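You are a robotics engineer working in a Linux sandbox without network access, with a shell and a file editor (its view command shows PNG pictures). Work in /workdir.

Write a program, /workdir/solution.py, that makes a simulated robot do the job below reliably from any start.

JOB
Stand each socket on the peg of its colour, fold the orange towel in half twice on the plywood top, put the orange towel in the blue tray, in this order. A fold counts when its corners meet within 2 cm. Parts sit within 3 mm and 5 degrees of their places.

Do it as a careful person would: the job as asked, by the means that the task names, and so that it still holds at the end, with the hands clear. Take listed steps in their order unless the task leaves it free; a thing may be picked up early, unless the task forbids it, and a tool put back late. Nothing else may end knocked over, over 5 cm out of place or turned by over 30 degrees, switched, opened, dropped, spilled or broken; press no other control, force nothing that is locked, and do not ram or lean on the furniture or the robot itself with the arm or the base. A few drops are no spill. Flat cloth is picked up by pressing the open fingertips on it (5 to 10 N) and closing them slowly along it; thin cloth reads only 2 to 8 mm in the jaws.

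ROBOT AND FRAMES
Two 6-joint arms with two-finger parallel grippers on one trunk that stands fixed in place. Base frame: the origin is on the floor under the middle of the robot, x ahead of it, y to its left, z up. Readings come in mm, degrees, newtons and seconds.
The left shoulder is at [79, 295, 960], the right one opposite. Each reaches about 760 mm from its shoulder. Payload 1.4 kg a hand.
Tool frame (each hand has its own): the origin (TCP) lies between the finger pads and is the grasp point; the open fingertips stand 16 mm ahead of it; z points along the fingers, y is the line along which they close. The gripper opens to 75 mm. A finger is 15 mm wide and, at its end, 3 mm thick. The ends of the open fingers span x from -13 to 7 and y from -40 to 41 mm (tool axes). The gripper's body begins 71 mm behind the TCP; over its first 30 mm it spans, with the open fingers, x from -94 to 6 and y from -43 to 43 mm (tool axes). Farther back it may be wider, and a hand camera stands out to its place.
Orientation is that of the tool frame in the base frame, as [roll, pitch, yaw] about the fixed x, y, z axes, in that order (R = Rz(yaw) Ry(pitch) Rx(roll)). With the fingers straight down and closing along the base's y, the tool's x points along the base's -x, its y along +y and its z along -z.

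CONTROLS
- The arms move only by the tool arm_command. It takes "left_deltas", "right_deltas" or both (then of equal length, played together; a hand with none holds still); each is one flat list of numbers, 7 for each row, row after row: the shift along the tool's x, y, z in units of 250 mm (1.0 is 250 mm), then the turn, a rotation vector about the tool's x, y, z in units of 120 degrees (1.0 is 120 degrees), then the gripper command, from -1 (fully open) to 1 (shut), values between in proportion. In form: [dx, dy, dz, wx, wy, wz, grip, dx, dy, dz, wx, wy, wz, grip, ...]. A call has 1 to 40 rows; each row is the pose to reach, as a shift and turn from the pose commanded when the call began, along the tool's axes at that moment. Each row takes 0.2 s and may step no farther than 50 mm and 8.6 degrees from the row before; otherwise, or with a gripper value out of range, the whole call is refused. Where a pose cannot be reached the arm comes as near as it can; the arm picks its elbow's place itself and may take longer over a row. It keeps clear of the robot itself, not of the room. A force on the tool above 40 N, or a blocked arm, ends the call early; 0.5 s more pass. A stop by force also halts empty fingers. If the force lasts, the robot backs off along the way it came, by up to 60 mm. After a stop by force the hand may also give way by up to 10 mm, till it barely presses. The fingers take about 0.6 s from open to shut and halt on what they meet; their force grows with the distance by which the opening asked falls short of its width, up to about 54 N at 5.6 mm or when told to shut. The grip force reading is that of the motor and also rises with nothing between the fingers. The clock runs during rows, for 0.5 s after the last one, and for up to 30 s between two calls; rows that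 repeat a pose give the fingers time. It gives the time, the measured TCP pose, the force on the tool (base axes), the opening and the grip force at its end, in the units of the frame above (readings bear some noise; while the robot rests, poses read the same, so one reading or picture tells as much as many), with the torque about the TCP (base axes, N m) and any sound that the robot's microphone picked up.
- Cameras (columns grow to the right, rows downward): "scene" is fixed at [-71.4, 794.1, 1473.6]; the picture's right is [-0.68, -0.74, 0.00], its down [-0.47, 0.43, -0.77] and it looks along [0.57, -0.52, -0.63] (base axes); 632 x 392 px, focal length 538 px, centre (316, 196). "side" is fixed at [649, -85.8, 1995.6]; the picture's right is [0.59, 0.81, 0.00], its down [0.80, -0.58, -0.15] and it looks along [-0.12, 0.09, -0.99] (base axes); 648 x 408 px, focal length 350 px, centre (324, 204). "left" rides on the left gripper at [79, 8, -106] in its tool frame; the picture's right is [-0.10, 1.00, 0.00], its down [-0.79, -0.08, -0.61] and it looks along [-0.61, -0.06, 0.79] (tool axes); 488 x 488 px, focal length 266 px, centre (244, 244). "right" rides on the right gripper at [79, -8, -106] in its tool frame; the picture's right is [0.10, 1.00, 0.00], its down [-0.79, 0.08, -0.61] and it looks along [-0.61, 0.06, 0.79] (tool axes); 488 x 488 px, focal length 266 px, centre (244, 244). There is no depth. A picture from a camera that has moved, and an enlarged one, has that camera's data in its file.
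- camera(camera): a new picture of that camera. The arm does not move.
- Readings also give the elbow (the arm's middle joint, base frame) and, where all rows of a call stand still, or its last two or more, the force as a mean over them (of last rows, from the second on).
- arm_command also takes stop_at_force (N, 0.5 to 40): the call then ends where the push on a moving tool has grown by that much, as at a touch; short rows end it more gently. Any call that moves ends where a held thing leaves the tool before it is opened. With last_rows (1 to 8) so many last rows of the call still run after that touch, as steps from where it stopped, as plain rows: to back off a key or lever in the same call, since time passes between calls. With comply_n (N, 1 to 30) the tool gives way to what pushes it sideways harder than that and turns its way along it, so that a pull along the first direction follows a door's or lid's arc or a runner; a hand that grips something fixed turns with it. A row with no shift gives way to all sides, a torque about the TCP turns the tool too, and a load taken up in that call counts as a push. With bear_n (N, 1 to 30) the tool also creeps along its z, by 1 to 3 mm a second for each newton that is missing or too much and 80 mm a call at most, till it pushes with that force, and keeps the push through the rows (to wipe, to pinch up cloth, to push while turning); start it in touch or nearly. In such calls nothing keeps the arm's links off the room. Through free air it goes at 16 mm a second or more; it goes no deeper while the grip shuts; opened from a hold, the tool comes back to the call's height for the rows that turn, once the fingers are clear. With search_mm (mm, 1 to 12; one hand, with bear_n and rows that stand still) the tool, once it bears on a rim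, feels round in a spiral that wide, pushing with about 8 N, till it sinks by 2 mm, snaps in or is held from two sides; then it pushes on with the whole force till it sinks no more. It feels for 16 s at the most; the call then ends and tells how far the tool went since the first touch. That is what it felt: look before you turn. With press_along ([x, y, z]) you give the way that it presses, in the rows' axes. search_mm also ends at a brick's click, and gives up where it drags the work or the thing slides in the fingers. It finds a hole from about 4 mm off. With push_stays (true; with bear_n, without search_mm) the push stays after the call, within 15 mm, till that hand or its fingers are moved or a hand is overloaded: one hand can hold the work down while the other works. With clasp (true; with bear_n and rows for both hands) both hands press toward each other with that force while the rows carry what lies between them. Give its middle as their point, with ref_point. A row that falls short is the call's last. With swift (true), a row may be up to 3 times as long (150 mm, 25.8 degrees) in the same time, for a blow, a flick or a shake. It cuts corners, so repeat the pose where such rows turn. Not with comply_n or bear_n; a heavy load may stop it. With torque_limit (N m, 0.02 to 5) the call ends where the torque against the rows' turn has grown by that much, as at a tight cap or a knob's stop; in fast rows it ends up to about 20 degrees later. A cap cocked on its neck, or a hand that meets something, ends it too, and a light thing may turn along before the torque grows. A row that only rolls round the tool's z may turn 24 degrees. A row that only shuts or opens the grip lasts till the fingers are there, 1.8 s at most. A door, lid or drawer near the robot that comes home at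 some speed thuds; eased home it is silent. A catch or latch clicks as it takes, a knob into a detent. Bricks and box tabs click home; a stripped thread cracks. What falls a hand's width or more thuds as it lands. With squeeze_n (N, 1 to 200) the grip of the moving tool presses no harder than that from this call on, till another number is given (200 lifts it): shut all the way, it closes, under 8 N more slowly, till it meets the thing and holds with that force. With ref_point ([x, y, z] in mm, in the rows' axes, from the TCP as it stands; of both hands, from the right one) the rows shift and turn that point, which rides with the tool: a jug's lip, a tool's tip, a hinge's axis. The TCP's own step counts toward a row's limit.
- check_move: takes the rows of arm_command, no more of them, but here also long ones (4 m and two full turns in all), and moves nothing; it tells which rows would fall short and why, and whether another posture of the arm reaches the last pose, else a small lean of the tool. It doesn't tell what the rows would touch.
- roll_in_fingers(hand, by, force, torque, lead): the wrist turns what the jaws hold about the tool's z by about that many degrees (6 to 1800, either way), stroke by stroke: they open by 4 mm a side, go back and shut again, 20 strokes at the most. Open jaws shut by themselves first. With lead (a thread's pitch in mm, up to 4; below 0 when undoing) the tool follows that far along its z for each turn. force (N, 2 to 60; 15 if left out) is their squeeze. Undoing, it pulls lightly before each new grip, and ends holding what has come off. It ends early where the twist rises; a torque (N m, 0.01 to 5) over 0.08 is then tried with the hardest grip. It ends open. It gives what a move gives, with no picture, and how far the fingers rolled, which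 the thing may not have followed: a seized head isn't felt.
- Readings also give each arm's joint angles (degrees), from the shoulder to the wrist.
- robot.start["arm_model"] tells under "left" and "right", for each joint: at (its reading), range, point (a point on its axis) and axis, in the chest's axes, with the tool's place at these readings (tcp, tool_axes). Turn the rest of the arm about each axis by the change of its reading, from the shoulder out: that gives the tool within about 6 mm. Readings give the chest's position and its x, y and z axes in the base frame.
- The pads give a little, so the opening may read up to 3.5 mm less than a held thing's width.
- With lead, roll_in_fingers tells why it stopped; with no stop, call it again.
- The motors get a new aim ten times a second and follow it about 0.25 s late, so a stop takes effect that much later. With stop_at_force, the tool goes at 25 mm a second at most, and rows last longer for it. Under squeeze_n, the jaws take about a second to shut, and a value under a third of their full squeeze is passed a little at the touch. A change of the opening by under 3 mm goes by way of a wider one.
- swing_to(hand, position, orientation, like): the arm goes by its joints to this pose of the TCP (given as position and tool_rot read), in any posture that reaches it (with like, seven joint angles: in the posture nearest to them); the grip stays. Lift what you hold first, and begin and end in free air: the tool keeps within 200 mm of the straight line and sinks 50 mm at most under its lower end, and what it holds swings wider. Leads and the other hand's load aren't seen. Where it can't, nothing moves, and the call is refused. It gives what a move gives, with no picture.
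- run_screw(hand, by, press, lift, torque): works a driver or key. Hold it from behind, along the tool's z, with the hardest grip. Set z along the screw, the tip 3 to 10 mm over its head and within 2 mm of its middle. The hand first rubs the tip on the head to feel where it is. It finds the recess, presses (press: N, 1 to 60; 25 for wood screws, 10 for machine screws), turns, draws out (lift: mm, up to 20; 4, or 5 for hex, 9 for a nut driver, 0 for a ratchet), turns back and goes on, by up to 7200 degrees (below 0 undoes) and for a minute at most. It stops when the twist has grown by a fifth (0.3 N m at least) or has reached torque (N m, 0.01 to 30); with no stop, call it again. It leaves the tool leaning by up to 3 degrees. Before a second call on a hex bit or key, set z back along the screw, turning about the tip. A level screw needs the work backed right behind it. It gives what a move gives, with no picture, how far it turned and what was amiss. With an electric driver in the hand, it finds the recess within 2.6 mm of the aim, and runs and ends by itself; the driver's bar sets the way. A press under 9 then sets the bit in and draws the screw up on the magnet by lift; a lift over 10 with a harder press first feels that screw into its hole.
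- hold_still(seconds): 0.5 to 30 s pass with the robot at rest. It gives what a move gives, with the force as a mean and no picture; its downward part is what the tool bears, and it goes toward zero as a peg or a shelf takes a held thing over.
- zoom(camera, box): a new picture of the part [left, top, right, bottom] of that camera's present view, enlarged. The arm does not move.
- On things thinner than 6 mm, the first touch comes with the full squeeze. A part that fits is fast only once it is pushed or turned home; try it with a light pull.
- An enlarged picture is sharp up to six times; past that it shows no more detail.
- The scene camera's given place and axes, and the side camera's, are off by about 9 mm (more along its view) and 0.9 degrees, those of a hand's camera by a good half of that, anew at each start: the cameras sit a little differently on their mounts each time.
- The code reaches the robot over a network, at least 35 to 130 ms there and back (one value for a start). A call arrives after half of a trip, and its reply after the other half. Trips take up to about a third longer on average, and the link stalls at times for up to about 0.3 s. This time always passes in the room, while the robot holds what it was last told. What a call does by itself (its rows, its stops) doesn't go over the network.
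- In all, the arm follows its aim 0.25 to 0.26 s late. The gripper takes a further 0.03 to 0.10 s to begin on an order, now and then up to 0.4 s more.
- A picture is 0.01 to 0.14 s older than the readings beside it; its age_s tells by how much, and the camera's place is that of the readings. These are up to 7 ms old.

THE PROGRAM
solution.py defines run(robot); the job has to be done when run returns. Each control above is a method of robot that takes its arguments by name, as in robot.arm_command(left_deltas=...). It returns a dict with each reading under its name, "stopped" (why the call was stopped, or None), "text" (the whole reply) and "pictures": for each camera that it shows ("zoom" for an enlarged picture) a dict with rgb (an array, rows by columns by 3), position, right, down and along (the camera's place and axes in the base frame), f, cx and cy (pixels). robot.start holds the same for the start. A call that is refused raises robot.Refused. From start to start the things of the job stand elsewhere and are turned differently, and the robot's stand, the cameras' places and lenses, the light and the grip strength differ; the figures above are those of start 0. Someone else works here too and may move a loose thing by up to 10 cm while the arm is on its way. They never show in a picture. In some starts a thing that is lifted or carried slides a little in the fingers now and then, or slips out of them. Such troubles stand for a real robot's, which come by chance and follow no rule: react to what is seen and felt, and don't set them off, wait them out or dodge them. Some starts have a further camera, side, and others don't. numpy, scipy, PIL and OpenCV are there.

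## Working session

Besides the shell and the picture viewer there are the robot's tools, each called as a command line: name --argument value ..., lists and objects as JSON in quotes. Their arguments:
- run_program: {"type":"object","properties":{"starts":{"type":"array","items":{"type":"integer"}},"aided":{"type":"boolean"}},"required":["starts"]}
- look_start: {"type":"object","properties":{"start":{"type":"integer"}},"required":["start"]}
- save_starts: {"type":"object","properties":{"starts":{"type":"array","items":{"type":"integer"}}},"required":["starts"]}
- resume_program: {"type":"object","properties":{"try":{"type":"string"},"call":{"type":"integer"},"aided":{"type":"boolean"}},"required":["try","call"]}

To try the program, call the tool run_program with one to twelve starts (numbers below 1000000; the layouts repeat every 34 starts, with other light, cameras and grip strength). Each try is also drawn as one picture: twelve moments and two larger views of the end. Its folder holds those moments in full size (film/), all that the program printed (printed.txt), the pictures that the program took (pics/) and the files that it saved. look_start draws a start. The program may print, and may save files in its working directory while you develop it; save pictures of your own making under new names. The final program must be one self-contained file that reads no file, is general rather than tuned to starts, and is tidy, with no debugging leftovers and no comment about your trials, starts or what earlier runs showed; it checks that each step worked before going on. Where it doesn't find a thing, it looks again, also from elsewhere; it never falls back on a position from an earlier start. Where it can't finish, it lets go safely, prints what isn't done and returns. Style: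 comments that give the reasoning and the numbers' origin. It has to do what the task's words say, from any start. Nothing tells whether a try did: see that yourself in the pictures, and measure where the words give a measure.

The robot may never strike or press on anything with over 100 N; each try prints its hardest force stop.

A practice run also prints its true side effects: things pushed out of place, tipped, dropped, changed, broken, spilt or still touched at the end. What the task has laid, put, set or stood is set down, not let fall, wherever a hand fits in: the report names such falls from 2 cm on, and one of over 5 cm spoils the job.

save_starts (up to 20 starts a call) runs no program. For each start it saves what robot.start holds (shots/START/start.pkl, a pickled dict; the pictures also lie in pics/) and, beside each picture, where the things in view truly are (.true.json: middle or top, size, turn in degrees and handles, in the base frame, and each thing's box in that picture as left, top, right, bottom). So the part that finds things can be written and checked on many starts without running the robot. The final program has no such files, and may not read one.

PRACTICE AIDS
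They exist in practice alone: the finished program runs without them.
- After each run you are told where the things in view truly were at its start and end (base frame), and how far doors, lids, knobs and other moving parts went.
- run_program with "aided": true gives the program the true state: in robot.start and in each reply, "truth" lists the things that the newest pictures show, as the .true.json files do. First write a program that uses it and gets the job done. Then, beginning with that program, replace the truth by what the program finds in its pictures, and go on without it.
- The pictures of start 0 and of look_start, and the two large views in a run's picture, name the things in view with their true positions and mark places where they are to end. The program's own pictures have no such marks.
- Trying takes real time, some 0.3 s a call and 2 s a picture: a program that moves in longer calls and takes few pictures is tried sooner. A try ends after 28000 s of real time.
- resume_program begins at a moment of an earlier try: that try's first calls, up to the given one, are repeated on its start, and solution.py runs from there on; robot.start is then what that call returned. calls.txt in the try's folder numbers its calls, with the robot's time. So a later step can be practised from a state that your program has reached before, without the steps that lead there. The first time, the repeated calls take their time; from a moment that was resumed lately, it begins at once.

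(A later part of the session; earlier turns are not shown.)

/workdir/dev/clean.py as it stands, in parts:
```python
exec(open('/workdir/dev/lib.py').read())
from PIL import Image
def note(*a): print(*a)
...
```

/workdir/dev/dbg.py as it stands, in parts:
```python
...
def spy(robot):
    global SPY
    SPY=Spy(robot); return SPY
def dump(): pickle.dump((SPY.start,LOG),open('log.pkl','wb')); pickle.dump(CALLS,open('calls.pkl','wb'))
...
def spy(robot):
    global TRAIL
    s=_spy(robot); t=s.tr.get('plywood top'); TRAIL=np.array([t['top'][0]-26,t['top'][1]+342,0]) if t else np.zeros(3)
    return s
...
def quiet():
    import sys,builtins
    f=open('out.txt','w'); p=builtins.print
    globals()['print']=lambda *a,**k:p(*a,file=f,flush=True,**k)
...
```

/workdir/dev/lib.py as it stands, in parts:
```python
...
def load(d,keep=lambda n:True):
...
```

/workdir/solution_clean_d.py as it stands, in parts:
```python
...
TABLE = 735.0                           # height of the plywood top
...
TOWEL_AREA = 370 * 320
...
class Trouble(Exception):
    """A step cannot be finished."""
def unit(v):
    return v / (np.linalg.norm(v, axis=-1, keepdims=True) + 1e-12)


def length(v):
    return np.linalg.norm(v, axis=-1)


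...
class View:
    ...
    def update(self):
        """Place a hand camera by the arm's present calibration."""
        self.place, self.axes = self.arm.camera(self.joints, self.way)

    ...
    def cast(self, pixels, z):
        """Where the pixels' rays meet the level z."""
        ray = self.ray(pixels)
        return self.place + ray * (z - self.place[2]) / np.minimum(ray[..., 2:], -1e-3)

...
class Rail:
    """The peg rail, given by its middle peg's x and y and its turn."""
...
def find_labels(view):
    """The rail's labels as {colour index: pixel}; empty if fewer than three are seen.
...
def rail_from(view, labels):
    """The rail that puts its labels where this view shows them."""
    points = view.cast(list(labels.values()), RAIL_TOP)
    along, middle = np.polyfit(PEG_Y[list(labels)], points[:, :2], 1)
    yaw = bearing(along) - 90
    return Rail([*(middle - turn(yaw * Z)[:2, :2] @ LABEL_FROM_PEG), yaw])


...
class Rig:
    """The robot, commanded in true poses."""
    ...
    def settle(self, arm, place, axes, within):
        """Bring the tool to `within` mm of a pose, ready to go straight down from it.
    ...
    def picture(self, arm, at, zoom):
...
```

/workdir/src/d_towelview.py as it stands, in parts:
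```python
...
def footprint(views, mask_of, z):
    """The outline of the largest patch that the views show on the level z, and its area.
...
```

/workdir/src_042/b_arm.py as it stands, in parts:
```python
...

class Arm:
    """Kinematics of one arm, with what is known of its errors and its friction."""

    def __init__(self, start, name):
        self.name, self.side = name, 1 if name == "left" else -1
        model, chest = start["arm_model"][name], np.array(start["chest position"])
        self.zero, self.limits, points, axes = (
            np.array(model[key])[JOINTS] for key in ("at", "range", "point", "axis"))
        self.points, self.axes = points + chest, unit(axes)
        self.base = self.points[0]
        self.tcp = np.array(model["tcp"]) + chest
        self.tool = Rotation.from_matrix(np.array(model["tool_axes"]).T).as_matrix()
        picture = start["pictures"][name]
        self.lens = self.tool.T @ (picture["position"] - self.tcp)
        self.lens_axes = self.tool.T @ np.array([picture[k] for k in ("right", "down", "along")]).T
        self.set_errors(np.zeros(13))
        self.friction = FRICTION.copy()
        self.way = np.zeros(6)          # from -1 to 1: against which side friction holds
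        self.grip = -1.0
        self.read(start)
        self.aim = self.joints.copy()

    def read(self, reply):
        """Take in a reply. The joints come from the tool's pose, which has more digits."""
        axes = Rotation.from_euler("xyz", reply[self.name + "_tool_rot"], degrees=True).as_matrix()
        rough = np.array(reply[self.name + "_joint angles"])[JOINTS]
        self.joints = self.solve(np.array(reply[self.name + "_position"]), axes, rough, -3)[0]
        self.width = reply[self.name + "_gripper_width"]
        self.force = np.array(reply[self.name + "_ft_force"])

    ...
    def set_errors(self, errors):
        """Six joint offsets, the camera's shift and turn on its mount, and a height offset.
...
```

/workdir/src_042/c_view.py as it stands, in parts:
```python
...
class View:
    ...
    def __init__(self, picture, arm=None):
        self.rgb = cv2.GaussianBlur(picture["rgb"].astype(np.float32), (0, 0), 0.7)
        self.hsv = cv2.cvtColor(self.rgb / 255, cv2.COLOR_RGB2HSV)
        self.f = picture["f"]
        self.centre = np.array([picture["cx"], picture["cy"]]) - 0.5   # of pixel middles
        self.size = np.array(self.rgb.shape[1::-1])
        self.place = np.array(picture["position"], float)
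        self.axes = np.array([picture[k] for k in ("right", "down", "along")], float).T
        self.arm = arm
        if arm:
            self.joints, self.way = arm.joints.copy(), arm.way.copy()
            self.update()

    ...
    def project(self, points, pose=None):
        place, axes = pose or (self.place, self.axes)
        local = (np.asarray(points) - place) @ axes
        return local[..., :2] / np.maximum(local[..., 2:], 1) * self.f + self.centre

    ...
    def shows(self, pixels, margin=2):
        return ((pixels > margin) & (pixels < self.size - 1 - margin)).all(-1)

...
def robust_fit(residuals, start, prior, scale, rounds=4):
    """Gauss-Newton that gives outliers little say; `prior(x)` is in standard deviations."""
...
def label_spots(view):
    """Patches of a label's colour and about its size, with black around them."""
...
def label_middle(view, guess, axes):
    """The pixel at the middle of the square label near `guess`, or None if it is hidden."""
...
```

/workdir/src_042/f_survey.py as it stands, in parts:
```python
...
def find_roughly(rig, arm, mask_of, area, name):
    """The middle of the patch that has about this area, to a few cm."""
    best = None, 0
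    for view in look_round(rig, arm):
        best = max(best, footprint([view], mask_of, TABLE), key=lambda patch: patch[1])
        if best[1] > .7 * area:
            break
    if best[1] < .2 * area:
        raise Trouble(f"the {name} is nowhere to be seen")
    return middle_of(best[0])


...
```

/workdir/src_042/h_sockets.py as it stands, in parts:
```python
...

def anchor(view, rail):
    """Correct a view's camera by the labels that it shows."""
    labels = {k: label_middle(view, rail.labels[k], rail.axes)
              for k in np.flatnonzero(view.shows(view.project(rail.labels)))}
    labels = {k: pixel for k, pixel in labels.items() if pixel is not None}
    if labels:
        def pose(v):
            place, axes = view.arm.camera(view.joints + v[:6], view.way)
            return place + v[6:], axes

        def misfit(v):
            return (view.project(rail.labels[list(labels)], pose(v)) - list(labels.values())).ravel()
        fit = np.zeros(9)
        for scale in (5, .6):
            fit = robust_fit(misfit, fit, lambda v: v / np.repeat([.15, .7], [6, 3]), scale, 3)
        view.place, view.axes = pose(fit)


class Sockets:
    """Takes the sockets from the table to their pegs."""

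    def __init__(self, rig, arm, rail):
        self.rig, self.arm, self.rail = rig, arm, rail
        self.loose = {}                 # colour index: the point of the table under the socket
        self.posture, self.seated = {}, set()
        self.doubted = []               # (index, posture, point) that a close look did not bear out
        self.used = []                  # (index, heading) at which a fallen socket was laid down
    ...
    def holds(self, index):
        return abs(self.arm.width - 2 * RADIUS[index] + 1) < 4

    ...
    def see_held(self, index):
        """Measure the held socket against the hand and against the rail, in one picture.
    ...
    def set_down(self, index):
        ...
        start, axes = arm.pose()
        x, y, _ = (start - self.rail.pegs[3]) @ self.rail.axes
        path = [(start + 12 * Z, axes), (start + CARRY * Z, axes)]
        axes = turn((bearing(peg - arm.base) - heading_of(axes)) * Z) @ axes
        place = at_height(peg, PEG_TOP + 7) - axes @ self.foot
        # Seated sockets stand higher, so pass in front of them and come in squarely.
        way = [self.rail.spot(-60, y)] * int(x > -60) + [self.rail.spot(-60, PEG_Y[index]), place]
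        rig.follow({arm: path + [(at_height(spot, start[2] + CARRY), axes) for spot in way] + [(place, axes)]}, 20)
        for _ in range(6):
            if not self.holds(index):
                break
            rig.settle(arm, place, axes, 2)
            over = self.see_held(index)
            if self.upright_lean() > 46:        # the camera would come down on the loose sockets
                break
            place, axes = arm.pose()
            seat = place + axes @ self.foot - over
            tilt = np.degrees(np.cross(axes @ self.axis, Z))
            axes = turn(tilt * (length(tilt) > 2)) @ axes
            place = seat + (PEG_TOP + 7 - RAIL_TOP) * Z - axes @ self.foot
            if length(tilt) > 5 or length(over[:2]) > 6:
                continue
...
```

```bash
cd /workdir && cat > /tmp/d.py <<'E'
import pickle,numpy as np,warnings,cv2,json; warnings.simplefilter('ignore')
np.set_printoptions(precision=3,suppress=True,linewidth=200)
R=pickle.load(open('/tmp/cast.pkl','rb'))
ch=lambda c: np.stack([np.log(c[...,0]/c[...,1]),np.log(c[...,2]/c[...,1])],-1)
for cam in 'left','right':
    rows=[r for r in R if cam in r and len(r[cam][0])>5]
    W=np.array([np.nanmedian(ch(r[cam][0][:,1]),0) for r in rows]); ok=np.isfinite(W).all(1)
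    I=[cv2.imread(r['d']+f'/pics/000_{cam}.png')[:,:,::-1].astype(float) for r in rows]
    J=[json.load(open(r['d']+f'/pics/000_{cam}.json')) for r in rows]
    print(cam,{i.shape for i in I},np.percentile([j['f'] for j in J],[0,50,100]),'raw',W[ok].std(0))
    for nm,f in dict(mean=lambda i:i[400:470,190:300].mean((0,1)),wide=lambda i:i[390:,160:330].mean((0,1)),up=lambda i:i[380:430,140:350].mean((0,1)),low=lambda i:i[440:,190:300].mean((0,1)),fifth=lambda i:i[390:,195:293].mean((0,1))).items():
        B=ch(np.array([f(i) for i in I]))[ok]; b=B-np.median(B,0); w=W[ok]-np.median(W[ok],0)
        s=(b*w).sum(0)/(b*b).sum(0); e=w-.8*b
        print(' ',nm,np.median(B,0),'slope',s,'res',e.std(0),e.min(0),e.max(0), 'hue-ish',(e[:,0]+e[:,1]*.6).std(),(w[:,0]+w[:,1]*.6).std())
    o=np.argsort(-np.abs(w).sum(1))[:6]; print([(np.array([r['n'] for r in rows])[ok][k],w[k]) for k in o])
E
python /tmp/d.py; cat src/i_towel.py src/g_cloth.py src/y_main.py; cat dev/mk.sh dev/e17.py dev/final.sh; ls dev src
```

```text
left {(488, 488, 3)} [266.1 266.1 266.1] raw [0.037 0.041]
  mean [-0.027  0.012] slope [0.791 0.827] res [0.012 0.021] [-0.035 -0.062] [0.03  0.057] hue-ish 0.012936157630442634 0.027610380802942234
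  wide [-0.028  0.01 ] slope [0.81  0.835] res [0.012 0.021] [-0.037 -0.059] [0.031 0.057] hue-ish 0.012209331441594262 0.027610380802942234
  up [-0.022  0.002] slope [0.83  0.811] res [0.013 0.023] [-0.036 -0.059] [0.046 0.058] hue-ish 0.012486360601184344 0.027610380802942234
  low [-0.032  0.016] slope [0.781 0.784] res [0.013 0.021] [-0.038 -0.059] [0.044 0.072] hue-ish 0.013270262456271555 0.027610380802942234
  fifth [-0.027  0.011] slope [0.806 0.821] res [0.013 0.021] [-0.037 -0.058] [0.034 0.058] hue-ish 0.012486082384357968 0.027610380802942234
[(np.int64(214), array([ 0.138, -0.095])), (np.int64(238), array([ 0.101, -0.088])), (np.int64(161), array([ 0.071, -0.116])), (np.int64(6), array([-0.095,  0.091])), (np.int64(34), array([ 0.096, -0.076])), (np.int64(164), array([-0.084,  0.062]))]
right {(488, 488, 3)} [266.1 266.1 266.1] raw [0.038 0.04 ]
  mean [-0.031  0.011] slope [0.754 0.709] res [0.012 0.022] [-0.02  -0.037] [0.054 0.105] hue-ish 0.018129181138401115 0.029978351669114178
  wide [-0.031  0.01 ] slope [0.767 0.693] res [0.012 0.024] [-0.048 -0.04 ] [0.057 0.141] hue-ish 0.017178113255366403 0.029978351669114178
  up [-0.028 -0.001] slope [0.732 0.551] res [0.015 0.031] [-0.104 -0.043] [0.054 0.208] hue-ish 0.018183781707728875 0.029978351669114178
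  low [-0.033  0.013] slope [0.734 0.712] res [0.012 0.021] [-0.021 -0.043] [0.069 0.087] hue-ish 0.017353269477337268 0.029978351669114178
  fifth [-0.032  0.008] slope [0.745 0.666] res [0.012 0.024] [-0.046 -0.043] [0.063 0.137] hue-ish 0.018046873122162833 0.029978351669114178
[(np.int64(260), array([ 0.19 , -0.165])), (np.int64(332), array([-0.201,  0.108])), (np.int64(97), array([ 0.138, -0.068])), (np.int64(212), array([ 0.093, -0.087])), (np.int64(150), array([ 0.069, -0.087])), (np.int64(143), array([-0.057,  0.091]))]
# ---------------------------------------------------------------- folding the towel

LAYER = 1.0             # mm that a layer of the towel reads in the jaws; a pleat has two
FIRST_SPAN = 42         # the fingers' opening for pinching up one layer,
SECOND_SPAN = 50        # and two, which need more cloth to buckle
ON_WOOD = 5             # how far outside the edge the outer finger is set: twice the aim's error


def facing_in(arm, heading):
    """Tool axes for the first fold: closing along `heading`, the wrists leaning apart."""
    return hand_axes(heading - 90 * arm.side, 10)


class Towel:
    """Folds the towel away from the robot, then to the left, and draws it into the tray."""

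    def __init__(self, rig, middle):
        self.rig, self.middle = rig, middle
        self.sides = self.whole = None  # near, right, far and left side: as last seen, and unfolded

    def outline_of(self, guess, mask_of, z, offsets):
        """Look straight along the table at a thing, and again if it was not in the middle."""
        rig, arm = self.rig, self.rig.right
        arm.grip = grip_for(75)
        for _ in range(3):
            swing = -bearing(guess - arm.base)
            views = [rig.look_at(arm, guess + offset * X, 340 + abs(offset), 0, swing, above=22)
                     for offset in offsets]
            outline = footprint(views, mask_of, z)[0]
            if outline is None or length(middle_of(outline) - guess) < 35:
                break
            guess = middle_of(outline)
        return outline

    def survey(self, offsets=(0,)):
        """The towel's corners: near left, near right, far right, far left."""
        outline = self.outline_of(self.middle, cloth_mask, TABLE + 2, offsets)
        if outline is None:
            guess = find_roughly(self.rig, self.rig.right, cloth_mask, TOWEL_AREA / 4, "towel")
            outline = self.outline_of(guess, cloth_mask, TABLE + 2, offsets)
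        if outline is None:
            raise Trouble("the towel is out of the hand camera's sight")
        self.middle, corners = middle_of(outline), quadrangle(outline)
        corners = np.roll(corners, -np.argmax(corners @ (Y - X)), 0)
        self.sides = length(corners - np.roll(corners, -1, 0))
        note('towel', self.sides.round())  #D
        return corners

    def confirm(self, shares, slack):
        """Check that the sides have shrunk to these shares of the whole towel's."""
        for offsets in (0,), (40,), (-40,):
            corners = self.survey(offsets)
            if (abs(self.sides - np.tile(shares, 2) * self.whole) < np.tile(slack, 2)).all():
                return corners
        raise Trouble("the towel's corners do not meet")

    def glide(self, hands, forward, way, step):
        """Move fingertips, {arm: (spot, axes)}, through (mm forward of the spot, mm high)."""
        return self.rig.follow({arm: [tip_pose(arm, at_height(spot + ahead * forward, TABLE + height), axes)
                                      for ahead, height in way] for arm, (spot, axes) in hands.items()}, step)

    def carry(self, hands, forward, way, step):
        """Glide with the cloth. A pleat that settles in the jaws stops a call, so then go on."""
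        for _ in range(3):
            stopped = self.glide(hands, forward, way, step)
            if min(arm.width for arm in hands) < LAYER / 2:
                raise Trouble("the towel has slipped from the fingers")
            if not stopped:
                return
            done = min((tip_of(arm) - spot) @ forward for arm, (spot, _) in hands.items())
            way = [point for point in way[:-1] if point[0] > done] + [way[-1]]
        raise Trouble(stopped)

    def release(self, arm, opening):
        self.rig.open_to({arm: opening}, 4)
        self.glide({arm: (tip_of(arm), arm.pose()[1])}, X, [(0, 85)], 15)

    def fold_over(self, hands, corners, forward, arc, pile=0, doubt=0):
        """Lay the held edge on the opposite one, which lies `pile` mm thick.

        Each hand aims by the corner under it as its own camera shows it, so its errors
        cancel. Of a corner's shift, the share `doubt` is put down to the camera, up to
        10 mm. The pleat is opened short of the edge, and the rear finger unrolls it.
        """
        across = np.cross(Z, forward)
        seen = {}
        for way in arc, [(-40, 40 + pile)], [(-75, 80)]:
            self.carry(hands, forward, way, 15)
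            for arm in set(hands) - set(seen):
                outward = unit(forward + np.sign((corners[arm] - hands[arm][0]) @ across) * across)
                corner = corner_near(self.rig.look(arm), corners[arm], outward, 60)
                note('  far', arm.name, arm.width, None if corner is None else corner - corners[arm])  #D
                if corner is not None:
                    seen[arm] = corner - np.clip((corner - corners[arm]) * doubt, -10, 10)
            if len(seen) == len(hands):
                break
        else:
            raise Trouble("the towel's far corners cannot be made out")
        hands = {arm: (spot + seen[arm] - corners[arm], axes) for arm, (spot, axes) in hands.items()}
        corners.update(seen)
        self.carry(hands, forward, [(-12, 28 + pile), (0, 8 + pile)], 9)
        note('  laid', *[tip_of(arm) - at_height(h[0], TABLE) for arm, h in hands.items()]); tw('laid')  #D
        self.rig.open_to({arm: 26 for arm in hands}, 2)
        self.glide(hands, forward, [(50, 8 + pile)], 10)
        self.glide(hands, forward, [(55, 40), (30, 100)], 20)

    def pinch_near_corner(self, arm, guess, ahead, axes):
        """Pinch the near edge, one finger on the wood. Gives the corner as this hand's
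        camera places it and the pinch's distance from it along the edge, or None.

        A pleat leaves a crease, so it is made away from the corner where the arms have room.
        """
        outward = arm.side * np.cross(Z, ahead)
        for inset, newtons in (55, 6), (35, 8), (20, 10):
            corner = corner_near(self.rig.look(arm), guess, unit(outward - ahead))
            if corner is not None:
                tip = corner + (FIRST_SPAN / 2 - ON_WOOD) * ahead - inset * outward
                if pinch(self.rig, arm, tip, axes, FIRST_SPAN, newtons) > 1.5 * LAYER:
                    return corner, inset
                self.release(arm, FIRST_SPAN)
                guess = corner
            self.glide({arm: (guess - (2 * inset - 60) * outward, axes)}, ahead, [(10, 105)], 25)
        return None

    def take_near_edge(self):
        """Lift the near edge in both hands. Gives the edge's least x, and for each hand how
        far off its camera saw the corner and how far from the corner it holds."""
        rig = self.rig
        for _ in range(3):
            corners = self.survey((70, -70))
            ahead = unit(corners[2] + corners[3] - corners[0] - corners[1])
            hands, holds = {}, {}
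            for arm, corner in zip(rig.arms, corners):
                arm.grip = grip_for(FIRST_SPAN)
                hands[arm] = corner - 25 * arm.side * np.cross(Z, ahead), facing_in(arm, bearing(ahead))
            self.glide(hands, ahead, [(15, 75)], 35)
            for arm, guess in zip(rig.arms, corners):
                held = self.pinch_near_corner(arm, guess, ahead, hands[arm][1])
                if not held:
                    break
                holds[arm] = held[0] - guess, held[1]
            else:
                self.carry({arm: (tip_of(arm), hands[arm][1]) for arm in hands}, ahead, [(0, 20)], 10)
                return corners[:, 0].min(), holds
            for arm in holds:           # the towel may have been moved, so begin anew
                self.release(arm, FIRST_SPAN)
            rig.rest(rig.left)
        raise Trouble("the hands get no hold of the towel")

    def first_fold(self):
        rig = self.rig
        near, holds = self.take_near_edge()
        self.whole = self.sides
        # Drawing the towel in smooths it, squares it to the table and brings it within reach.
        far = np.array([max(near + 150, 445), self.middle[1] + 5, TABLE + 1])
        hands, far_corners = {}, {}
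        for arm, (camera_off, inset) in holds.items():
            far_corners[arm] = far + camera_off + arm.side * (self.whole[0] / 2 + 1) * Y
            # The top layer goes 3 mm to the left: where it overhangs the right edge, the
            # next pinch would catch little of the layer below.
            lay = [ON_WOOD + 1 - FIRST_SPAN, 3 - (inset - 2) * arm.side, 0]
            hands[arm] = far_corners[arm] + lay, facing_in(arm, 0)
        self.carry(hands, X, [(-180, 135)], 15)
        self.fold_over(hands, far_corners, X, [(-121, 125), (-39, 60)])
        rig.rest(rig.left)
        self.middle = at_height(sum(far_corners.values()) / 2 - self.whole[1] / 4 * X, TABLE)
        gaps('fold1', ((0, 3), (1, 2)))  #D
        return self.confirm((1, .5), (35, 16))

    def lies_at(self, corner, left):
        """Whether there is still cloth on the table just inside this far right corner."""
        view, ahead = self.rig.look(self.rig.right), np.cross(left, Z)
        points = [corner + a * left - b * ahead for a in (15, 25, 35) for b in (10, 18, 26)]
        note('  left behind', view.sample(cloth_mask(view).astype(np.float32), view.project(points)).mean())  #D
        return view.sample(cloth_mask(view).astype(np.float32), view.project(points)).mean() > .5

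    def take_right_edge(self, corners):
        """Lift both layers of the right edge. Gives the hand, the far corner and the way left.

        A finger on the cloth would drag the top layer alone. So the hand is tilted by
        4 degrees, the two layers' height over its span. It then bears on the outer finger,
        which pushes both edges up against the inner one.
        """
        rig, arm = self.rig, self.rig.right
        for inset, drift in (90, 0), (75, 20), (100, 25):       # a drift pushes the edges farther
            left = unit(corners[0] + corners[3] - corners[1] - corners[2])
            ahead = np.cross(left, Z)
            axes, arm.grip = hand_axes(bearing(ahead), 0), grip_for(SECOND_SPAN)
            self.glide({arm: (corners[2] + 10 * left, axes)}, ahead, [(10 + drift, 85)], 35)
            corner = corner_near(rig.look(arm), corners[2], unit(ahead - left))
            note('  corner', None if corner is None else corner - corners[2])  #D
            if corner is not None:
                tip = corner + (SECOND_SPAN / 2 - ON_WOOD - 1) * left - inset * ahead
                thickness = pinch(rig, arm, tip, turn(4 * ahead) @ axes, SECOND_SPAN, 7, drift * left)
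                hand = {arm: (tip_of(arm), axes)}
                if thickness > 1.5 * LAYER:
                    self.glide(hand, left, [(0, 20), (15, 35)], 10)
                    self.glide(hand, left, [(60, 85)], 15)
                    note('  w', arm.width); tw('lifted')  #D
                    if arm.width > LAYER and not self.lies_at(corner, left):
                        return hand, corner, left
                # Lay back what was lifted, and stroke the pleat out toward the edge.
                self.glide(hand, left, [(15, 25), (5, 10)], 10)
                rig.open_to({arm: 18}, 2)
                self.glide({arm: (corner - inset * ahead, axes)}, left, [(-10, 8), (-10, 85)], 10)
                gaps('missed', ((0, 3), (1, 2)))  #D
            corners = self.survey()
        raise Trouble("the hand gets no hold of both layers")

    def second_fold(self, corners):
        arm = self.rig.right
        hand, corner, left = self.take_right_edge(corners)
        (spot, axes), ahead = hand[arm], np.cross(left, Z)
        target = {arm: corner + (self.whole[0] - 4) * left}
        # The pleat unrolls by 37 mm; the rest of the span went into pushing the edges inward.
        # Laying the top half 6 mm too far raises the fold's foot enough for a finger to get under.
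        hand = {arm: (target[arm] + ((spot - corner) @ ahead + 1) * ahead + (6 - 37) * left, axes)}
        # This corner lies 19 cm ahead of the camera, so an error in its height shows mainly in x.
        self.fold_over(hand, target, left, [(-147, 100), (-62, 65)], pile=5, doubt=(.9, .2, 0))
        self.middle = at_height(target[arm] - self.whole[1] / 4 * ahead - self.whole[0] / 4 * left, TABLE)
        gaps('fold2', ((0, 3), (1, 3), (2, 3)))  #D
        self.confirm((.5, .5), (20, 30))

    def find_tray(self, guess):
        """The tray's middle, its axes (x across, y toward the robot's left) and half sizes."""
        outline = self.outline_of(guess, tray_mask, TABLE + TRAY_RIM, (50, -50))
        if outline is None:
            raise Trouble("the tray is out of the hand camera's sight")
        centre, _, yaw = cv2.minAreaRect(outline[:, :2].astype(np.float32))
        axes = turn(wrap(yaw, 90) * Z)
        note('tray', at_height(centre, TABLE) - ttray()[0], np.ptp(outline @ axes, axis=0), wrap(yaw - ttray()[1], 90))  #D
        return at_height(centre, TABLE), axes, np.ptp(outline @ axes, axis=0)[:2] / 2

    def take_folded_edge(self, corners, tray):
        """Grip all layers at the second fold. Gives the hand's axes relative to the towel.

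        A thin hold has only the fold's crest, and would draw the top half off the lower one.
        Lifting the crest bends the fold's foot up, so that the next try gets under it.
        """
        rig, arm = self.rig, self.rig.right
        for layers in 3.3, 4.5, 1.5, 1.5:       # a crest reads up to 3 layers, and 4 once bent
            edge, ahead = (corners[1] + corners[2]) / 2, unit(corners[2] - corners[1])
            left = np.cross(Z, ahead)
            if outside(tray, edge) > 40:
                body = edge + np.array([a * ahead - b * left for a in (-20, 40, 100) for b in (90, 150)])
                note('room', outside(tray, body).min())  #D
                if scoop(rig, arm, edge, left, 64 if outside(tray, body).min() > 0 else 40) > layers * LAYER:
                    return ahead, hand_axes(0, 0)
                hand = {arm: (tip_of(arm), arm.pose()[1])}
                self.glide(hand, left, [(15, 52)], 6)
                rig.open_to({arm: 45}, 4)
                self.glide(hand, left, [(-10, 57), (-10, 85)], 15)
            else:                       # the tray leaves no room to scoop
                thickness = pinch(rig, arm, edge + 7 * left, hand_axes(bearing(ahead) + 90, 0), 55, 7)
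                if thickness > min(layers, 2.5) * LAYER:
                    return ahead, hand_axes(90, 0)
                self.release(arm, 45)
            corners = self.survey()
        raise Trouble("the hand gets no hold of the folded towel")

    def draw_in(self, corners, tray):
        """Draw the towel over the tray's rim by its folded edge. Lifted clear, it would hang
        and tuck its layers under when set down."""
        arm, (centre, frame, _) = self.rig.right, tray
        ahead, hold = self.take_folded_edge(corners, tray)
        spot, inlet = tip_of(arm), -frame[:, 1]
        gaps('pinched', ((0, 3), (1, 3), (2, 3)))  #D
        # At a far tray, the near side of it spares the hand some of its lean.
        away = at_height(centre + 62 * inlet - arm.base, 0)
        hand = {arm: (centre - np.clip((length(away) - 520) / 5, 0, 25) * unit(away), frame @ hold)}
        try:
            self.carry({arm: (spot, turn(bearing(ahead) * Z) @ hold)}, np.cross(ahead, Z), [(0, 30), (15, 60)], 15)
            self.carry(hand, inlet, [(np.clip((spot - centre) @ inlet + 60, -170, -50), 60), (-40, 60)], 15)
            gaps('rim', ((0, 3), (1, 3), (2, 3)))  #D
            self.carry(hand, inlet, [(35, 45), (65, 18)], 12)
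            note('  w', arm.width)  #D
        except Trouble as trouble:      # it can be taken up again where it lies
            print(f"Setback: {trouble}.")
        self.middle = at_height(tip_of(arm) - 70 * inlet, TABLE)
        self.rig.open_to({arm: 40}, 2)
        self.glide({arm: (tip_of(arm), frame @ hold)}, -X, [(0, 40), (25, 100)], 15)

    def to_tray(self):
        rig = self.rig
        rig.rest(rig.right)
        guess = find_roughly(rig, rig.right, tray_mask, TRAY_AREA, "tray")
        for tries_left in 3, 2, 1, 0:
            tray = self.find_tray(guess)
            guess, corners = tray[0], self.survey()
            gaps('end', ((0, 3), (1, 3), (2, 3))); note('inside', outside(tray, corners))  #D
            if outside(tray, corners).max() < 5:        # a raised edge seems to lie farther out
                break
            if not tries_left:
                raise Trouble("the towel does not lie wholly in the tray")
            self.draw_in(corners, tray)
        corners = self.confirm((.5, .5), (20, 30))
        if shortfall(rig.look(rig.right), corners) >= 20:
            raise Trouble("the towel lies in the tray, but its halves have slid 2 cm apart")


def outside(tray, points):
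    """How far points lie outside the tray's rim; below zero inside it."""
    centre, axes, half = tray
    return (abs((points - centre) @ axes)[..., :2] - half).max(-1)


# ---------------------------------------------------------------- handling cloth

def touch_down(rig, arm, tip, axes, opening):
    """Bring the open fingertips straight down to `tip`. Tells whether they got there, for
    an arm stops short without a word where it would come too near the other one."""
    place, axes = tip_pose(arm, tip, axes)
    arm.grip = grip_for(opening)
    rig.move(arm, place + 24 * Z, axes, 25)
    rig.settle(arm, place + 22 * Z, axes, 2.5)
    rig.move(arm, place - Z, axes, 6, False)
    note('  at', arm.pose()[0] - place)  #D
    return length(arm.pose()[0] - place) < 12


def pinch(rig, arm, tip, axes, opening, newtons, drift=(0, 0, 0)):
    """Press the open fingertips down round `tip` and shut them slowly, raising a pleat, while
    the hand moves by `drift`. Gives the thickness of what they hold."""
    if not touch_down(rig, arm, at_height(tip, TABLE), axes, opening):
        return 0
    sideways = np.linalg.solve(arm.forward(arm.joints)[2], np.r_[drift, 0, 0, 0]) / opening
    for _ in range(4):                  # a pleat that gives way ends the call and the push with it
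        rig.press(arm, newtons)
        note('  touch', tip_of(arm) - at_height(tip, TABLE), arm.pose()[1][2, 1] * 57, arm.force)  #D
        openings = [*np.arange(arm.width - 3.2, 0, -3.2), 0, 0]
        aims = [arm.aim + sideways * (arm.width - mm) for mm in openings]
        if not rig.send({arm: aims}, grips=[grip_for(mm) for mm in openings]):
            break
    note('  pinch', arm.name, arm.width, tip_of(arm) - at_height(tip, TABLE))  #D
    return arm.width


def scoop(rig, arm, edge, inward, tilt):
    """Slide one finger under a folded edge, which bulges, and shut the other onto it.

    That takes all layers flat, where a pleat would shift them. Gives their thickness.
    """
    along = np.cross(inward, Z)
    axes, opening = turn(tilt * along) @ hand_axes(bearing(along), 0), 50
    tip = at_height(edge - 12 * inward, TABLE) + (opening / 2 + 2) * axes[:, 1]
    arm.grip = grip_for(opening)
    rig.move(arm, *tip_pose(arm, tip + 70 * Z, axes))
    if not touch_down(rig, arm, tip, axes, opening):
        return 0
    rig.press(arm, 2)                   # to feel the table; a finger that went on pressing would jam
    place, axes = arm.pose()
    note('scoop0', tilt, np.degrees(np.arcsin(axes[2, :2])), tip_of(arm) - tip, arm.force)  #D
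    rig.follow({arm: [(place - Z + reach * inward, axes) for reach in (0, 36)]}, 5, False)
    note('scoop1', tip_of(arm) - tip, arm.force)  #D
    openings = np.linspace(opening, 0, 9)[[*range(1, 9), 8, 8]]
    rig.send({arm: [arm.aim] * len(openings)}, grips=[grip_for(mm) for mm in openings])
    rig.open_to({arm: 0}, 2)
    note('  pinch', arm.name, arm.width, tip_of(arm) - tip)  #D
    return arm.width


# ---------------------------------------------------------------- the job

def withdraw(rig):
    """Lower any cloth that is still held, let go of it, and take both hands clear."""
    holding = [arm for arm in rig.arms if arm.grip == grip_for(0)]
    if holding:
        rig.follow({arm: [(arm.pose()[0] - max(tip_of(arm)[2] - TABLE - TRAY_RIM, 0) * Z, arm.pose()[1])]
                    for arm in holding}, 10, False)
        rig.open_to({arm: 45 for arm in holding}, 4)
    for arm in rig.arms:
        place, axes = arm.pose()
        rig.follow({arm: [(at_height(place, max(place[2], TABLE + 110)), axes), rig.rest_pose(arm)]})


def run(robot):
    rig = Rig(robot)
    undone = ["the sockets on their pegs", "the first fold", "the second fold", "the folded towel in the tray"]
    try:
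        rig.rest(*rig.arms)
        Sockets(rig, rig.left, get_ready(rig, rig.left)[0]).run()
        undone.pop(0)
        rig.rest(rig.left)
        towel = Towel(rig, get_ready(rig, rig.right)[1])
        corners = towel.first_fold()
        undone.pop(0)
        towel.second_fold(corners)
        undone.pop(0)
        towel.to_tray()
        print("The job is done.")
    except Exception as trouble:        # whatever it was, the hands still have to let go
        print(f"Stopped: {trouble}. Not done: {', '.join(undone)}.")
    try:
        withdraw(rig)
    except (Trouble, robot.Refused) as trouble:
        print(f"The hands may not be clear: {trouble}.")
#!/bin/bash
# usage: mk.sh experiment.py
cd /workdir; cat src/[a-y]_*.py dev/dbg.py dev/$1 > solution.py; python3 -m py_compile solution.py; date
_run=run
def run(robot):
    s=spy(robot); quiet(); print(0,{})
    try: _run(s)
    finally: dump()
#!/bin/bash
cd /workdir; cat src/[a-y]_*.py | grep -v '#D$' > solution.py; python3 -m py_compile solution.py; grep -nE "VAR|note\(|gaps\(|tw\(|SPY|#D|open\(" solution.py; wc solution.py; date
dev:
_res.py
ba.pkl
ba.py
ba2.py
ba3.py
bands.pkl
base.py
c1.py
c2.py
c3.py
c4.py
c5.py
c6.py
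c7.py
c8.py
c9.py
cal.pkl
cast.py
clean.py
dbg.py
e1.py
e10.py
e11.py
e12.py
e13.py
e14.py
e15.py
e16.py
e17.py
e18.py
e19.py
e2.py
e3.py
e4.py
e5.py
e6.py
e7.py
e8.py
e9.py
ed.py
f1.py
fakelog.py
final.sh
g.pkl
g1.py
g2.sh
g3.py
g4.py
k1.py
k2.py
k3.py
k4.py
k5.py
k6.py
lf.py
lib.py
mc.py
mk.sh
mkres.py
mock.py
mockall.sh
mont.py
offs.pkl
p2.py
pp.py
q1.py
q2.py
q3.py
q4.py
r1.py
s1.py
s2.py
s3.py
s4.py
s5.py
sh.py
su.py
summ.py
t1.py
t2.py
t3.py
t4.py
t5.py
t6.py
t7.py
t8.py
tile.py
u1.py
u2.py
u3.py
u4.py
u5.py
unused.py
v1.py
v2.py
vis.py
w1.py
w2.py
w3.py
wrist.py
x1.py
x2.py
x3.py
x4.py
y1.py
y2.py
y3.py
z1.py
z2.py
z3.py
z4.py
z5.py
z6.py
z7.py
zz.sh

src:
a_head.py
b_arm.py
c_view.py
d_towelview.py
e_rig.py
f_survey.py
g_cloth.py
h_sockets.py
i_towel.py
y_main.py
```

```bash
cd /workdir && cat > /tmp/d.py <<'E'
import pickle,numpy as np,warnings,cv2,json; warnings.simplefilter('ignore')
np.set_printoptions(precision=3,suppress=True,linewidth=200)
R=pickle.load(open('/tmp/cast.pkl','rb'))
ch=lambda c: np.stack([np.log(c[...,0]/c[...,1]),np.log(c[...,2]/c[...,1])],-1)
def dark(p,q):
    p=cv2.blur(p,(5,5)).reshape(-1,3); s=p.sum(1); return p[s<=np.percentile(s,q)].mean(0)
def hsv(c): return cv2.cvtColor((c/255).astype(np.float32)[None],cv2.COLOR_RGB2HSV)[0]
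for cam in 'left','right':
    rows=[r for r in R if cam in r and len(r[cam][0])>5]
    C=np.array([np.nanmedian(r[cam][0],0) for r in rows]); ok=np.isfinite(C).all((1,2)); C=C[ok]; W=ch(C[:,1]); N=np.array([r['n'] for r in rows])[ok]
    I=[cv2.imread(r['d']+f'/pics/000_{cam}.png')[:,:,::-1].astype(float) for r,o in zip(rows,ok) if o]
    P=[0,2,50,98,100]
    print(cam,'raw wood hue',np.percentile(hsv(C[:,1])[:,0],P),'sat',np.percentile(hsv(C[:,1])[:,1],P),'towel',np.percentile(hsv(C[:,0])[:,0],P))
    for nm,f in dict(mean=lambda i:i[400:470,190:300].mean((0,1)),d50=lambda i:dark(i[390:,195:293],50),med=lambda i:np.median(cv2.blur(i[390:,195:293],(5,5)),(0,1)),low=lambda i:i[439:,195:293].mean((0,1))).items():
        B=np.array([f(i) for i in I]); ref=np.median(B/B[:,1:2],0); g=(ref*B[:,1:2]/B)**.8
        e=ch(C[:,1]*g)-np.median(W,0); k=np.abs(e).sum(1).argmax()
        print(' ',nm,ref,e.std(0),e.min(0),e.max(0),N[k],B[k],'wood hue',np.percentile(hsv(C[:,1]*g)[:,0],P),'sat',np.percentile(hsv(C[:,1]*g)[:,1],P),'towel',np.percentile(hsv(C[:,0]*g)[:,0],P))
E
python /tmp/d.py
```

```text
left raw wood hue [26.471 29.01  34.036 41.519 44.007] sat [0.219 0.28  0.371 0.461 0.497] towel [14.897 15.433 17.588 20.212 21.715]
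  mean [0.973 1.    1.013] [0.018 0.024] [-0.076 -0.044] [0.05  0.088] 230 [46.408 49.54  52.658] wood hue [29.682 30.54  34.343 37.169 42.826] sat [0.271 0.321 0.372 0.404 0.418] towel [15.07  15.993 17.591 19.483 22.792]
  d50 [0.965 1.    1.012] [0.018 0.024] [-0.077 -0.053] [0.054 0.096] 230 [36.637 39.433 41.844] wood hue [28.863 30.708 34.306 37.257 41.388] sat [0.271 0.318 0.372 0.406 0.425] towel [14.834 15.732 17.567 19.537 22.962]
  med [0.97  1.    1.016] [0.019 0.024] [-0.079 -0.052] [0.052 0.097] 230 [52.24 55.76 59.4 ] wood hue [28.826 30.574 34.21  37.254 41.64 ] sat [0.269 0.317 0.373 0.407 0.42 ] towel [14.882 15.702 17.509 19.418 22.87 ]
  low [0.969 1.    1.017] [0.018 0.024] [-0.08  -0.043] [0.05  0.098] 230 [48.266 51.525 54.854] wood hue [28.99  30.409 34.117 36.904 42.802] sat [0.267 0.318 0.371 0.403 0.418] towel [14.762 15.867 17.496 19.34  22.804]
right raw wood hue [19.931 24.556 34.657 40.233 66.875] sat [0.19  0.31  0.393 0.488 0.578] towel [15.85  16.815 18.586 20.521 22.469]
  mean [0.97  1.    1.011] [0.028 0.031] [-0.031 -0.05 ] [0.2   0.162] 240 [28.327 28.023 26.132] wood hue [17.478 24.602 34.906 37.111 37.741] sat [0.306 0.344 0.393 0.433 0.515] towel [16.253 17.43  18.623 19.886 20.389]
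  d50 [0.957 1.    1.005] [0.031 0.033] [-0.044 -0.052] [0.19  0.165] 240 [15.942 16.018 14.791] wood hue [17.142 24.062 34.974 37.921 38.451] sat [0.333 0.342 0.391 0.442 0.511] towel [16.218 17.368 18.661 19.944 20.781]
  med [0.962 1.    1.012] [0.03  0.032] [-0.035 -0.053] [0.186 0.165] 240 [21.08 21.4  19.88] wood hue [16.587 23.955 34.643 37.701 38.119] sat [0.337 0.344 0.391 0.433 0.505] towel [16.035 17.178 18.537 20.    20.347]
  low [0.967 1.    1.013] [0.028 0.03 ] [-0.034 -0.053] [0.207 0.151] 240 [27.516 26.958 25.526] wood hue [18.71  24.177 34.945 36.991 37.955] sat [0.339 0.347 0.393 0.434 0.521] towel [16.535 17.561 18.578 19.809 20.65 ]
```

```bash
cd /workdir && cp -r src src_d && python - <<'E'
def sub(f,a,b):
    s=open(f).read(); assert s.count(a)==1,(f,a,s.count(a)); open(f,'w').write(s.replace(a,b))
sub('src/b_arm.py','''

class Arm:
''','''

def white_balance(rgb):
    """Gains that undo a hand camera's colour cast, taken from the gripper's body at the foot
    of its picture. That is a slightly cool grey, and shows a cast a fifth more than wood does."""
    rows, columns = rgb.shape[:2]
    body = rgb[int(.82 * rows):int(.96 * rows), int(.39 * columns):int(.61 * columns)].mean((0, 1)) + 1e-3
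    return np.clip([.97, 1, 1.01] * (body[1] / body), .6, 1.6) ** .8


class Arm:
''')
sub('src/b_arm.py','''        self.set_errors(np.zeros(13))
''','''        self.gains = white_balance(picture["rgb"])
        self.set_errors(np.zeros(13))
''')
sub('src/c_view.py','''        self.rgb = cv2.GaussianBlur(picture["rgb"].astype(np.float32), (0, 0), 0.7)
''','''        balanced = picture["rgb"] * (arm.gains if arm else 1)
        self.rgb = cv2.GaussianBlur(balanced.astype(np.float32), (0, 0), 0.7)
''')
sub('src/h_sockets.py','''    """Correct a view's camera by the labels that it shows."""
    labels = {k: label_middle(view, rail.labels[k], rail.axes)
              for k in np.flatnonzero(view.shows(view.project(rail.labels)))}
    labels = {k: pixel for k, pixel in labels.items() if pixel is not None}
''','''    """Correct a view's camera by the labels that it shows.

    A label is sought where it should be, and failing that at a patch of its colour nearby.
    """
    labels = {}
    for k, guess in [*enumerate(rail.labels), *label_spots(view)]:
        if labels.get(k) is None and length(guess - rail.labels[k]) < 18 and view.shows(view.project(guess)):
            labels[k] = label_middle(view, guess, rail.axes)
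    labels = {k: pixel for k, pixel in labels.items() if pixel is not None}
''')
sub('src/h_sockets.py','''        for scale in (5, .6):
            fit = robust_fit(misfit, fit, lambda v: v / np.repeat([.15, .7], [6, 3]), scale, 3)
''','''        spread = np.repeat([.15, .7], [6, 3])           # of the joints and the camera's place
        for scale in (60, 5, .6):       # a label counts as good to 0.6 px, an outlier ever less
            fit = robust_fit(misfit, fit, lambda v: v / spread * .6 / scale, scale, 2)
''')
sub('src/f_survey.py','''        best = max(best, footprint([view], mask_of, TABLE), key=lambda patch: patch[1])
''','''        patch = footprint([view], mask_of, TABLE)
        if best[1] < patch[1] < 1.8 * TOWEL_AREA:       # a larger one is the table in a false colour
            best = patch
''')
E
grep -n "fit = np.zeros(9)" -A4 src/h_sockets.py; cat dev/dbg.py; ls -d runs/071*; ls runs/071_start257
```

```text
34:        fit = np.zeros(9)
35-        spread = np.repeat([.15, .7], [6, 3])           # of the joints and the camera's place
36-        for scale in (60, 5, .6):       # a label counts as good to 0.6 px, an outlier ever less
37-            fit = robust_fit(misfit, fit, lambda v: v / spread * .6 / scale, scale, 2)
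38-        view.place, view.axes = pose(fit)
import pickle
LOG=[]; CALLS=[]
class Spy:
    def __init__(s,robot): s.r=robot; s.start=robot.start; s.Refused=robot.Refused; s.last=robot.start; s.n=0; s.tr={}; s.note(robot.start)
    def note(s,r):
        for t in r.get('truth') or []: s.tr[t['name']]=t
    def __getattr__(s,k):
        def f(**kw):
            r=getattr(s.r,k)(**kw); s.n+=1; s.note(r)
            if 't' in r: s.last=r
            CALLS.append((s.n,k,kw,{a:b for a,b in r.items() if a not in('pictures','truth')}))
            if r.get('stopped'): print('  [%d %s]'%(s.n,r['stopped'][11:].replace('; the commanded pose is now the measured one','')))
            return r
        return f
_vi=View.__init__
def _init(self,picture,arm=None):
    _vi(self,picture,arm)
    if not any(picture is p for p in SPY.start['pictures'].values()):
        LOG.append(dict(n=SPY.n,picture=picture,place=self.place,axes=self.axes,arm=arm and arm.name,joints=arm and arm.joints.copy(),way=arm and arm.way.copy(),errors=arm and arm.errors.copy(),width=arm and arm.width,pose=arm and arm.pose(),truth=dict(SPY.tr)))
View.__init__=_init
np.set_printoptions(precision=1,suppress=True,linewidth=200)
def spy(robot):
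    global SPY
    SPY=Spy(robot); return SPY
def dump(): pickle.dump((SPY.start,LOG),open('log.pkl','wb')); pickle.dump(CALLS,open('calls.pkl','wb'))
def snap(at,half=120,cam='scene'):
    v=View(SPY.start['pictures'][cam]); u=v.project(np.array(at,float)); h=half*v.f/length(v.place-at)
    hh=np.array([h*1.6,h]); u=np.clip(u,hh,v.size-hh)
    View(SPY.zoom(camera=cam,box=[int(x) for x in (*(u-hh),*(u+hh))])['pictures']['zoom'])
def own():
    SPY.hold_still(seconds=0.5); t=SPY.tr['orange towel']; return np.array(t['own_corners'])
def tw(tag):
    c=own(); t=SPY.tr['orange towel']; print(SPY.n,tag,c.astype(int).tolist(),t.get('lies_open'),t.get('top_z'),{k:v for k,v in t.items() if k not in('name','centre','corners','own_corners','lies_open','top_z','box')}); return c
def note(*a): print(SPY.n,*[round(float(x),2) if isinstance(x,(float,np.floating)) else x for x in a])
def tsock(k):
    t=SPY.tr.get(COLOURS[k]+' banded socket'); return np.array(t['centre'])-19*Z if t else np.zeros(3)
_spy=spy
def spy(robot):
    global TRAIL
    s=_spy(robot); t=s.tr.get('plywood top'); TRAIL=np.array([t['top'][0]-26,t['top'][1]+342,0]) if t else np.zeros(3)
    return s
def tw(tag):
    if 'orange towel' in SPY.tr: c=own(); print(SPY.n,tag,c.astype(int).tolist(),SPY.tr['orange towel'].get('top_z'))
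def gaps(tag,pairs):
    if 'orange towel' in SPY.tr:
        c=own(); t=SPY.tr['orange towel']; print(SPY.n,'GAP',tag,*[(c[a]-c[b]).astype(int) for a,b in pairs],c[3].astype(int),t.get('lies_open'),t.get('top_z'))
def ttray():
    t=SPY.tr.get('blue tray'); return (np.array(t.get('top') or t['centre']),t['yaw']) if t else (np.zeros(3),0)
def quiet():
    import sys,builtins
    f=open('out.txt','w'); p=builtins.print
    globals()['print']=lambda *a,**k:p(*a,file=f,flush=True,**k)
def layout():
    return int(np.argmin(length(np.array([[354, 391, 580, -20], [438, 337, 630, 30], [388, 375, 630, 30], [325, 280, 530, -20], [489, 423, 630, 30], [442, 241, 580, -20], [476, 207, 630, -70], [367, 231, 580, -120], [468, 206, 580, -20], [365, 467, 530, 80], [400, 396, 580, -20], [264, 437, 480, 30], [371, 387, 580, -20], [316, 132, 530, -120], [444, 333, 580, -70], [375, 100, 580, -70], [403, 542, 530, -20], [473, 525, 580, 30], [429, 282, 530, 30], [301, 406, 480, -20], [276, 151, 480, -20], [457, 336, 580, 30], [360, 418, 530, -70], [321, 343, 530, 30], [402, 138, 580, -70], [402, 518, 480, 30], [466, 400, 580, -70], [468, 282, 630, -70], [432, 196, 580, -120], [321, 479, 480, -20], [518, 356, 630, -70], [445, 84, 580, -120], [349, 224, 530, -20], [352, 437, 580, 30]])-[*SPY.tr['orange banded socket']['centre'][:2],*SPY.tr['plywood top']['top'][:2]])))
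def lay_down(S,index,heading,flip):
    # practice only: put a socket on its side
    rig,arm=S.rig,S.arm; foot=S.loose[index]; a,b=(-20,40) if flip else (38,-22)
    for h in sorted(range(-90,91,15),key=abs):
        if S.has_room(index,foot+28*Z,hand_axes(h,a)):
            spot,h2=S.free_place(index,heading,[b]); A,B=hand_axes(h,a),hand_axes(h2,b)
            S.shift_fallen(index,(foot+28*Z,A),(spot+(RADIUS[index]*.87+1)*Z+B@A.T@(28*Z),B)); return
    note('cannot lay',index)
runs/071_start257
runs/071_start258
runs/071_start259
runs/071_start260
runs/071_start261
runs/071_start262
runs/071_start263
runs/071_start264
runs/071_start265
runs/071_start266
runs/071_start267
runs/071_start268
calls.pkl
calls.txt
film
film.png
log.pkl
out.txt
pics
printed.txt
solution.py
```

```bash
cd /workdir && cat > dev/an.py <<'E'
exec(open('/workdir/dev/lib.py').read())
import copy,time
src=open('/workdir/src_d/h_sockets.py').read(); exec(src[src.index('def anchor'):src.index('class Sockets')].replace('def anchor','def anchor0'))
rng=np.random.default_rng(0); R=[]; T=[]
for n in range(257,269):
    start,arms,V=load(f'071_start{n}')
    V=[v for v in V if v.arm and v.arm.name=='left']; arm=arms['left']
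    cal=[v for v in V if not v.l['errors'].any() and v.f<300]; W=[v for v in V if v.l['errors'].any() and v.f>300]
    arm.set_errors(W[0].l['errors']); P=[]
    for v in cal:
        v.update(); L=find_labels(v)
        if len(L)>5: P.append(rail_from(v,L).pose)
    rail=Rail(np.median(P,0))
    for v in W[::2]:
        v.update(); k=length(v.project(rail.pegs+14*Z)-244).argmin()
        if length(v.project(rail.pegs[k]+14*Z)-244)>60: continue
        def got(f,r):
            v.update(); f(v,r); A=v.axes; return A.T@(r.pegs[k]+15*Z-v.place),A
        t=time.time(); a,A=got(anchor,rail); T.append(time.time()-t); row=[length(A@(got(anchor0,rail)[0]-a))]
        for mm in 2,4,7,12:
            r=Rail(rail.pose+[*unit(rng.normal(size=2))*mm,0])
            row+=[length((A@(got(f,r)[0]-a))[:2]) for f in(anchor0,anchor)]
        R.append(row)
R=np.array(R); print(len(R),np.mean(T)); print(np.percentile(R,[50,90,97,100],0))
E
python dev/an.py
```

```text
97 0.04724433741618678
[[ 0.    1.22  0.16  4.16  0.45  7.09  1.61 11.82  3.11]
 [ 0.5   2.78  0.45  4.75  1.52  7.83  2.65 12.76  5.78]
 [ 1.07  3.03  0.66  4.93  1.86  8.03  3.26 12.94  8.15]
 [ 1.62  3.32  1.07  5.21  3.87  8.25  6.9  13.35 11.91]]
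```

```bash
cd /workdir && python - <<'E'
def sub(f,a,b):
    s=open(f).read(); assert s.count(a)==1,(f,a,s.count(a)); open(f,'w').write(s.replace(a,b))
sub('src/h_sockets.py','''        for _ in range(6):
            if not self.holds(index):
                break
            rig.settle(arm, place, axes, 2)
            over = self.see_held(index)
''','''        # The labels, all in one row, tell least about x; so after misses it feels fore and aft.
        for aside in 0, 0, 0, 2.5, -2.5, 0:
            if not self.holds(index):
                break
            rig.settle(arm, place, axes, 2)
            over = self.see_held(index) + aside * X
''')
sub('src/h_sockets.py','''        view.place, view.axes = pose(fit)
''','''        note('  anchor', len(labels), misfit(0 * fit).reshape(-1, 2).mean(0), abs(misfit(fit)).max())  #D
        view.place, view.axes = pose(fit)
''')
E
cat > dev/e20.py <<'E'
_run=run
_send=Rig.send
def _capped(self,*a,**k):
    if SPY.n>800: raise Trouble('capped')
    return _send(self,*a,**k)
Rig.send=_capped
def run(robot):
    s=spy(robot); quiet(); print(0,{})
    try: _run(s)
    finally: dump()
E
bash dev/mk.sh e20.py
```

```text
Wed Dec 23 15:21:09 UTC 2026
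```

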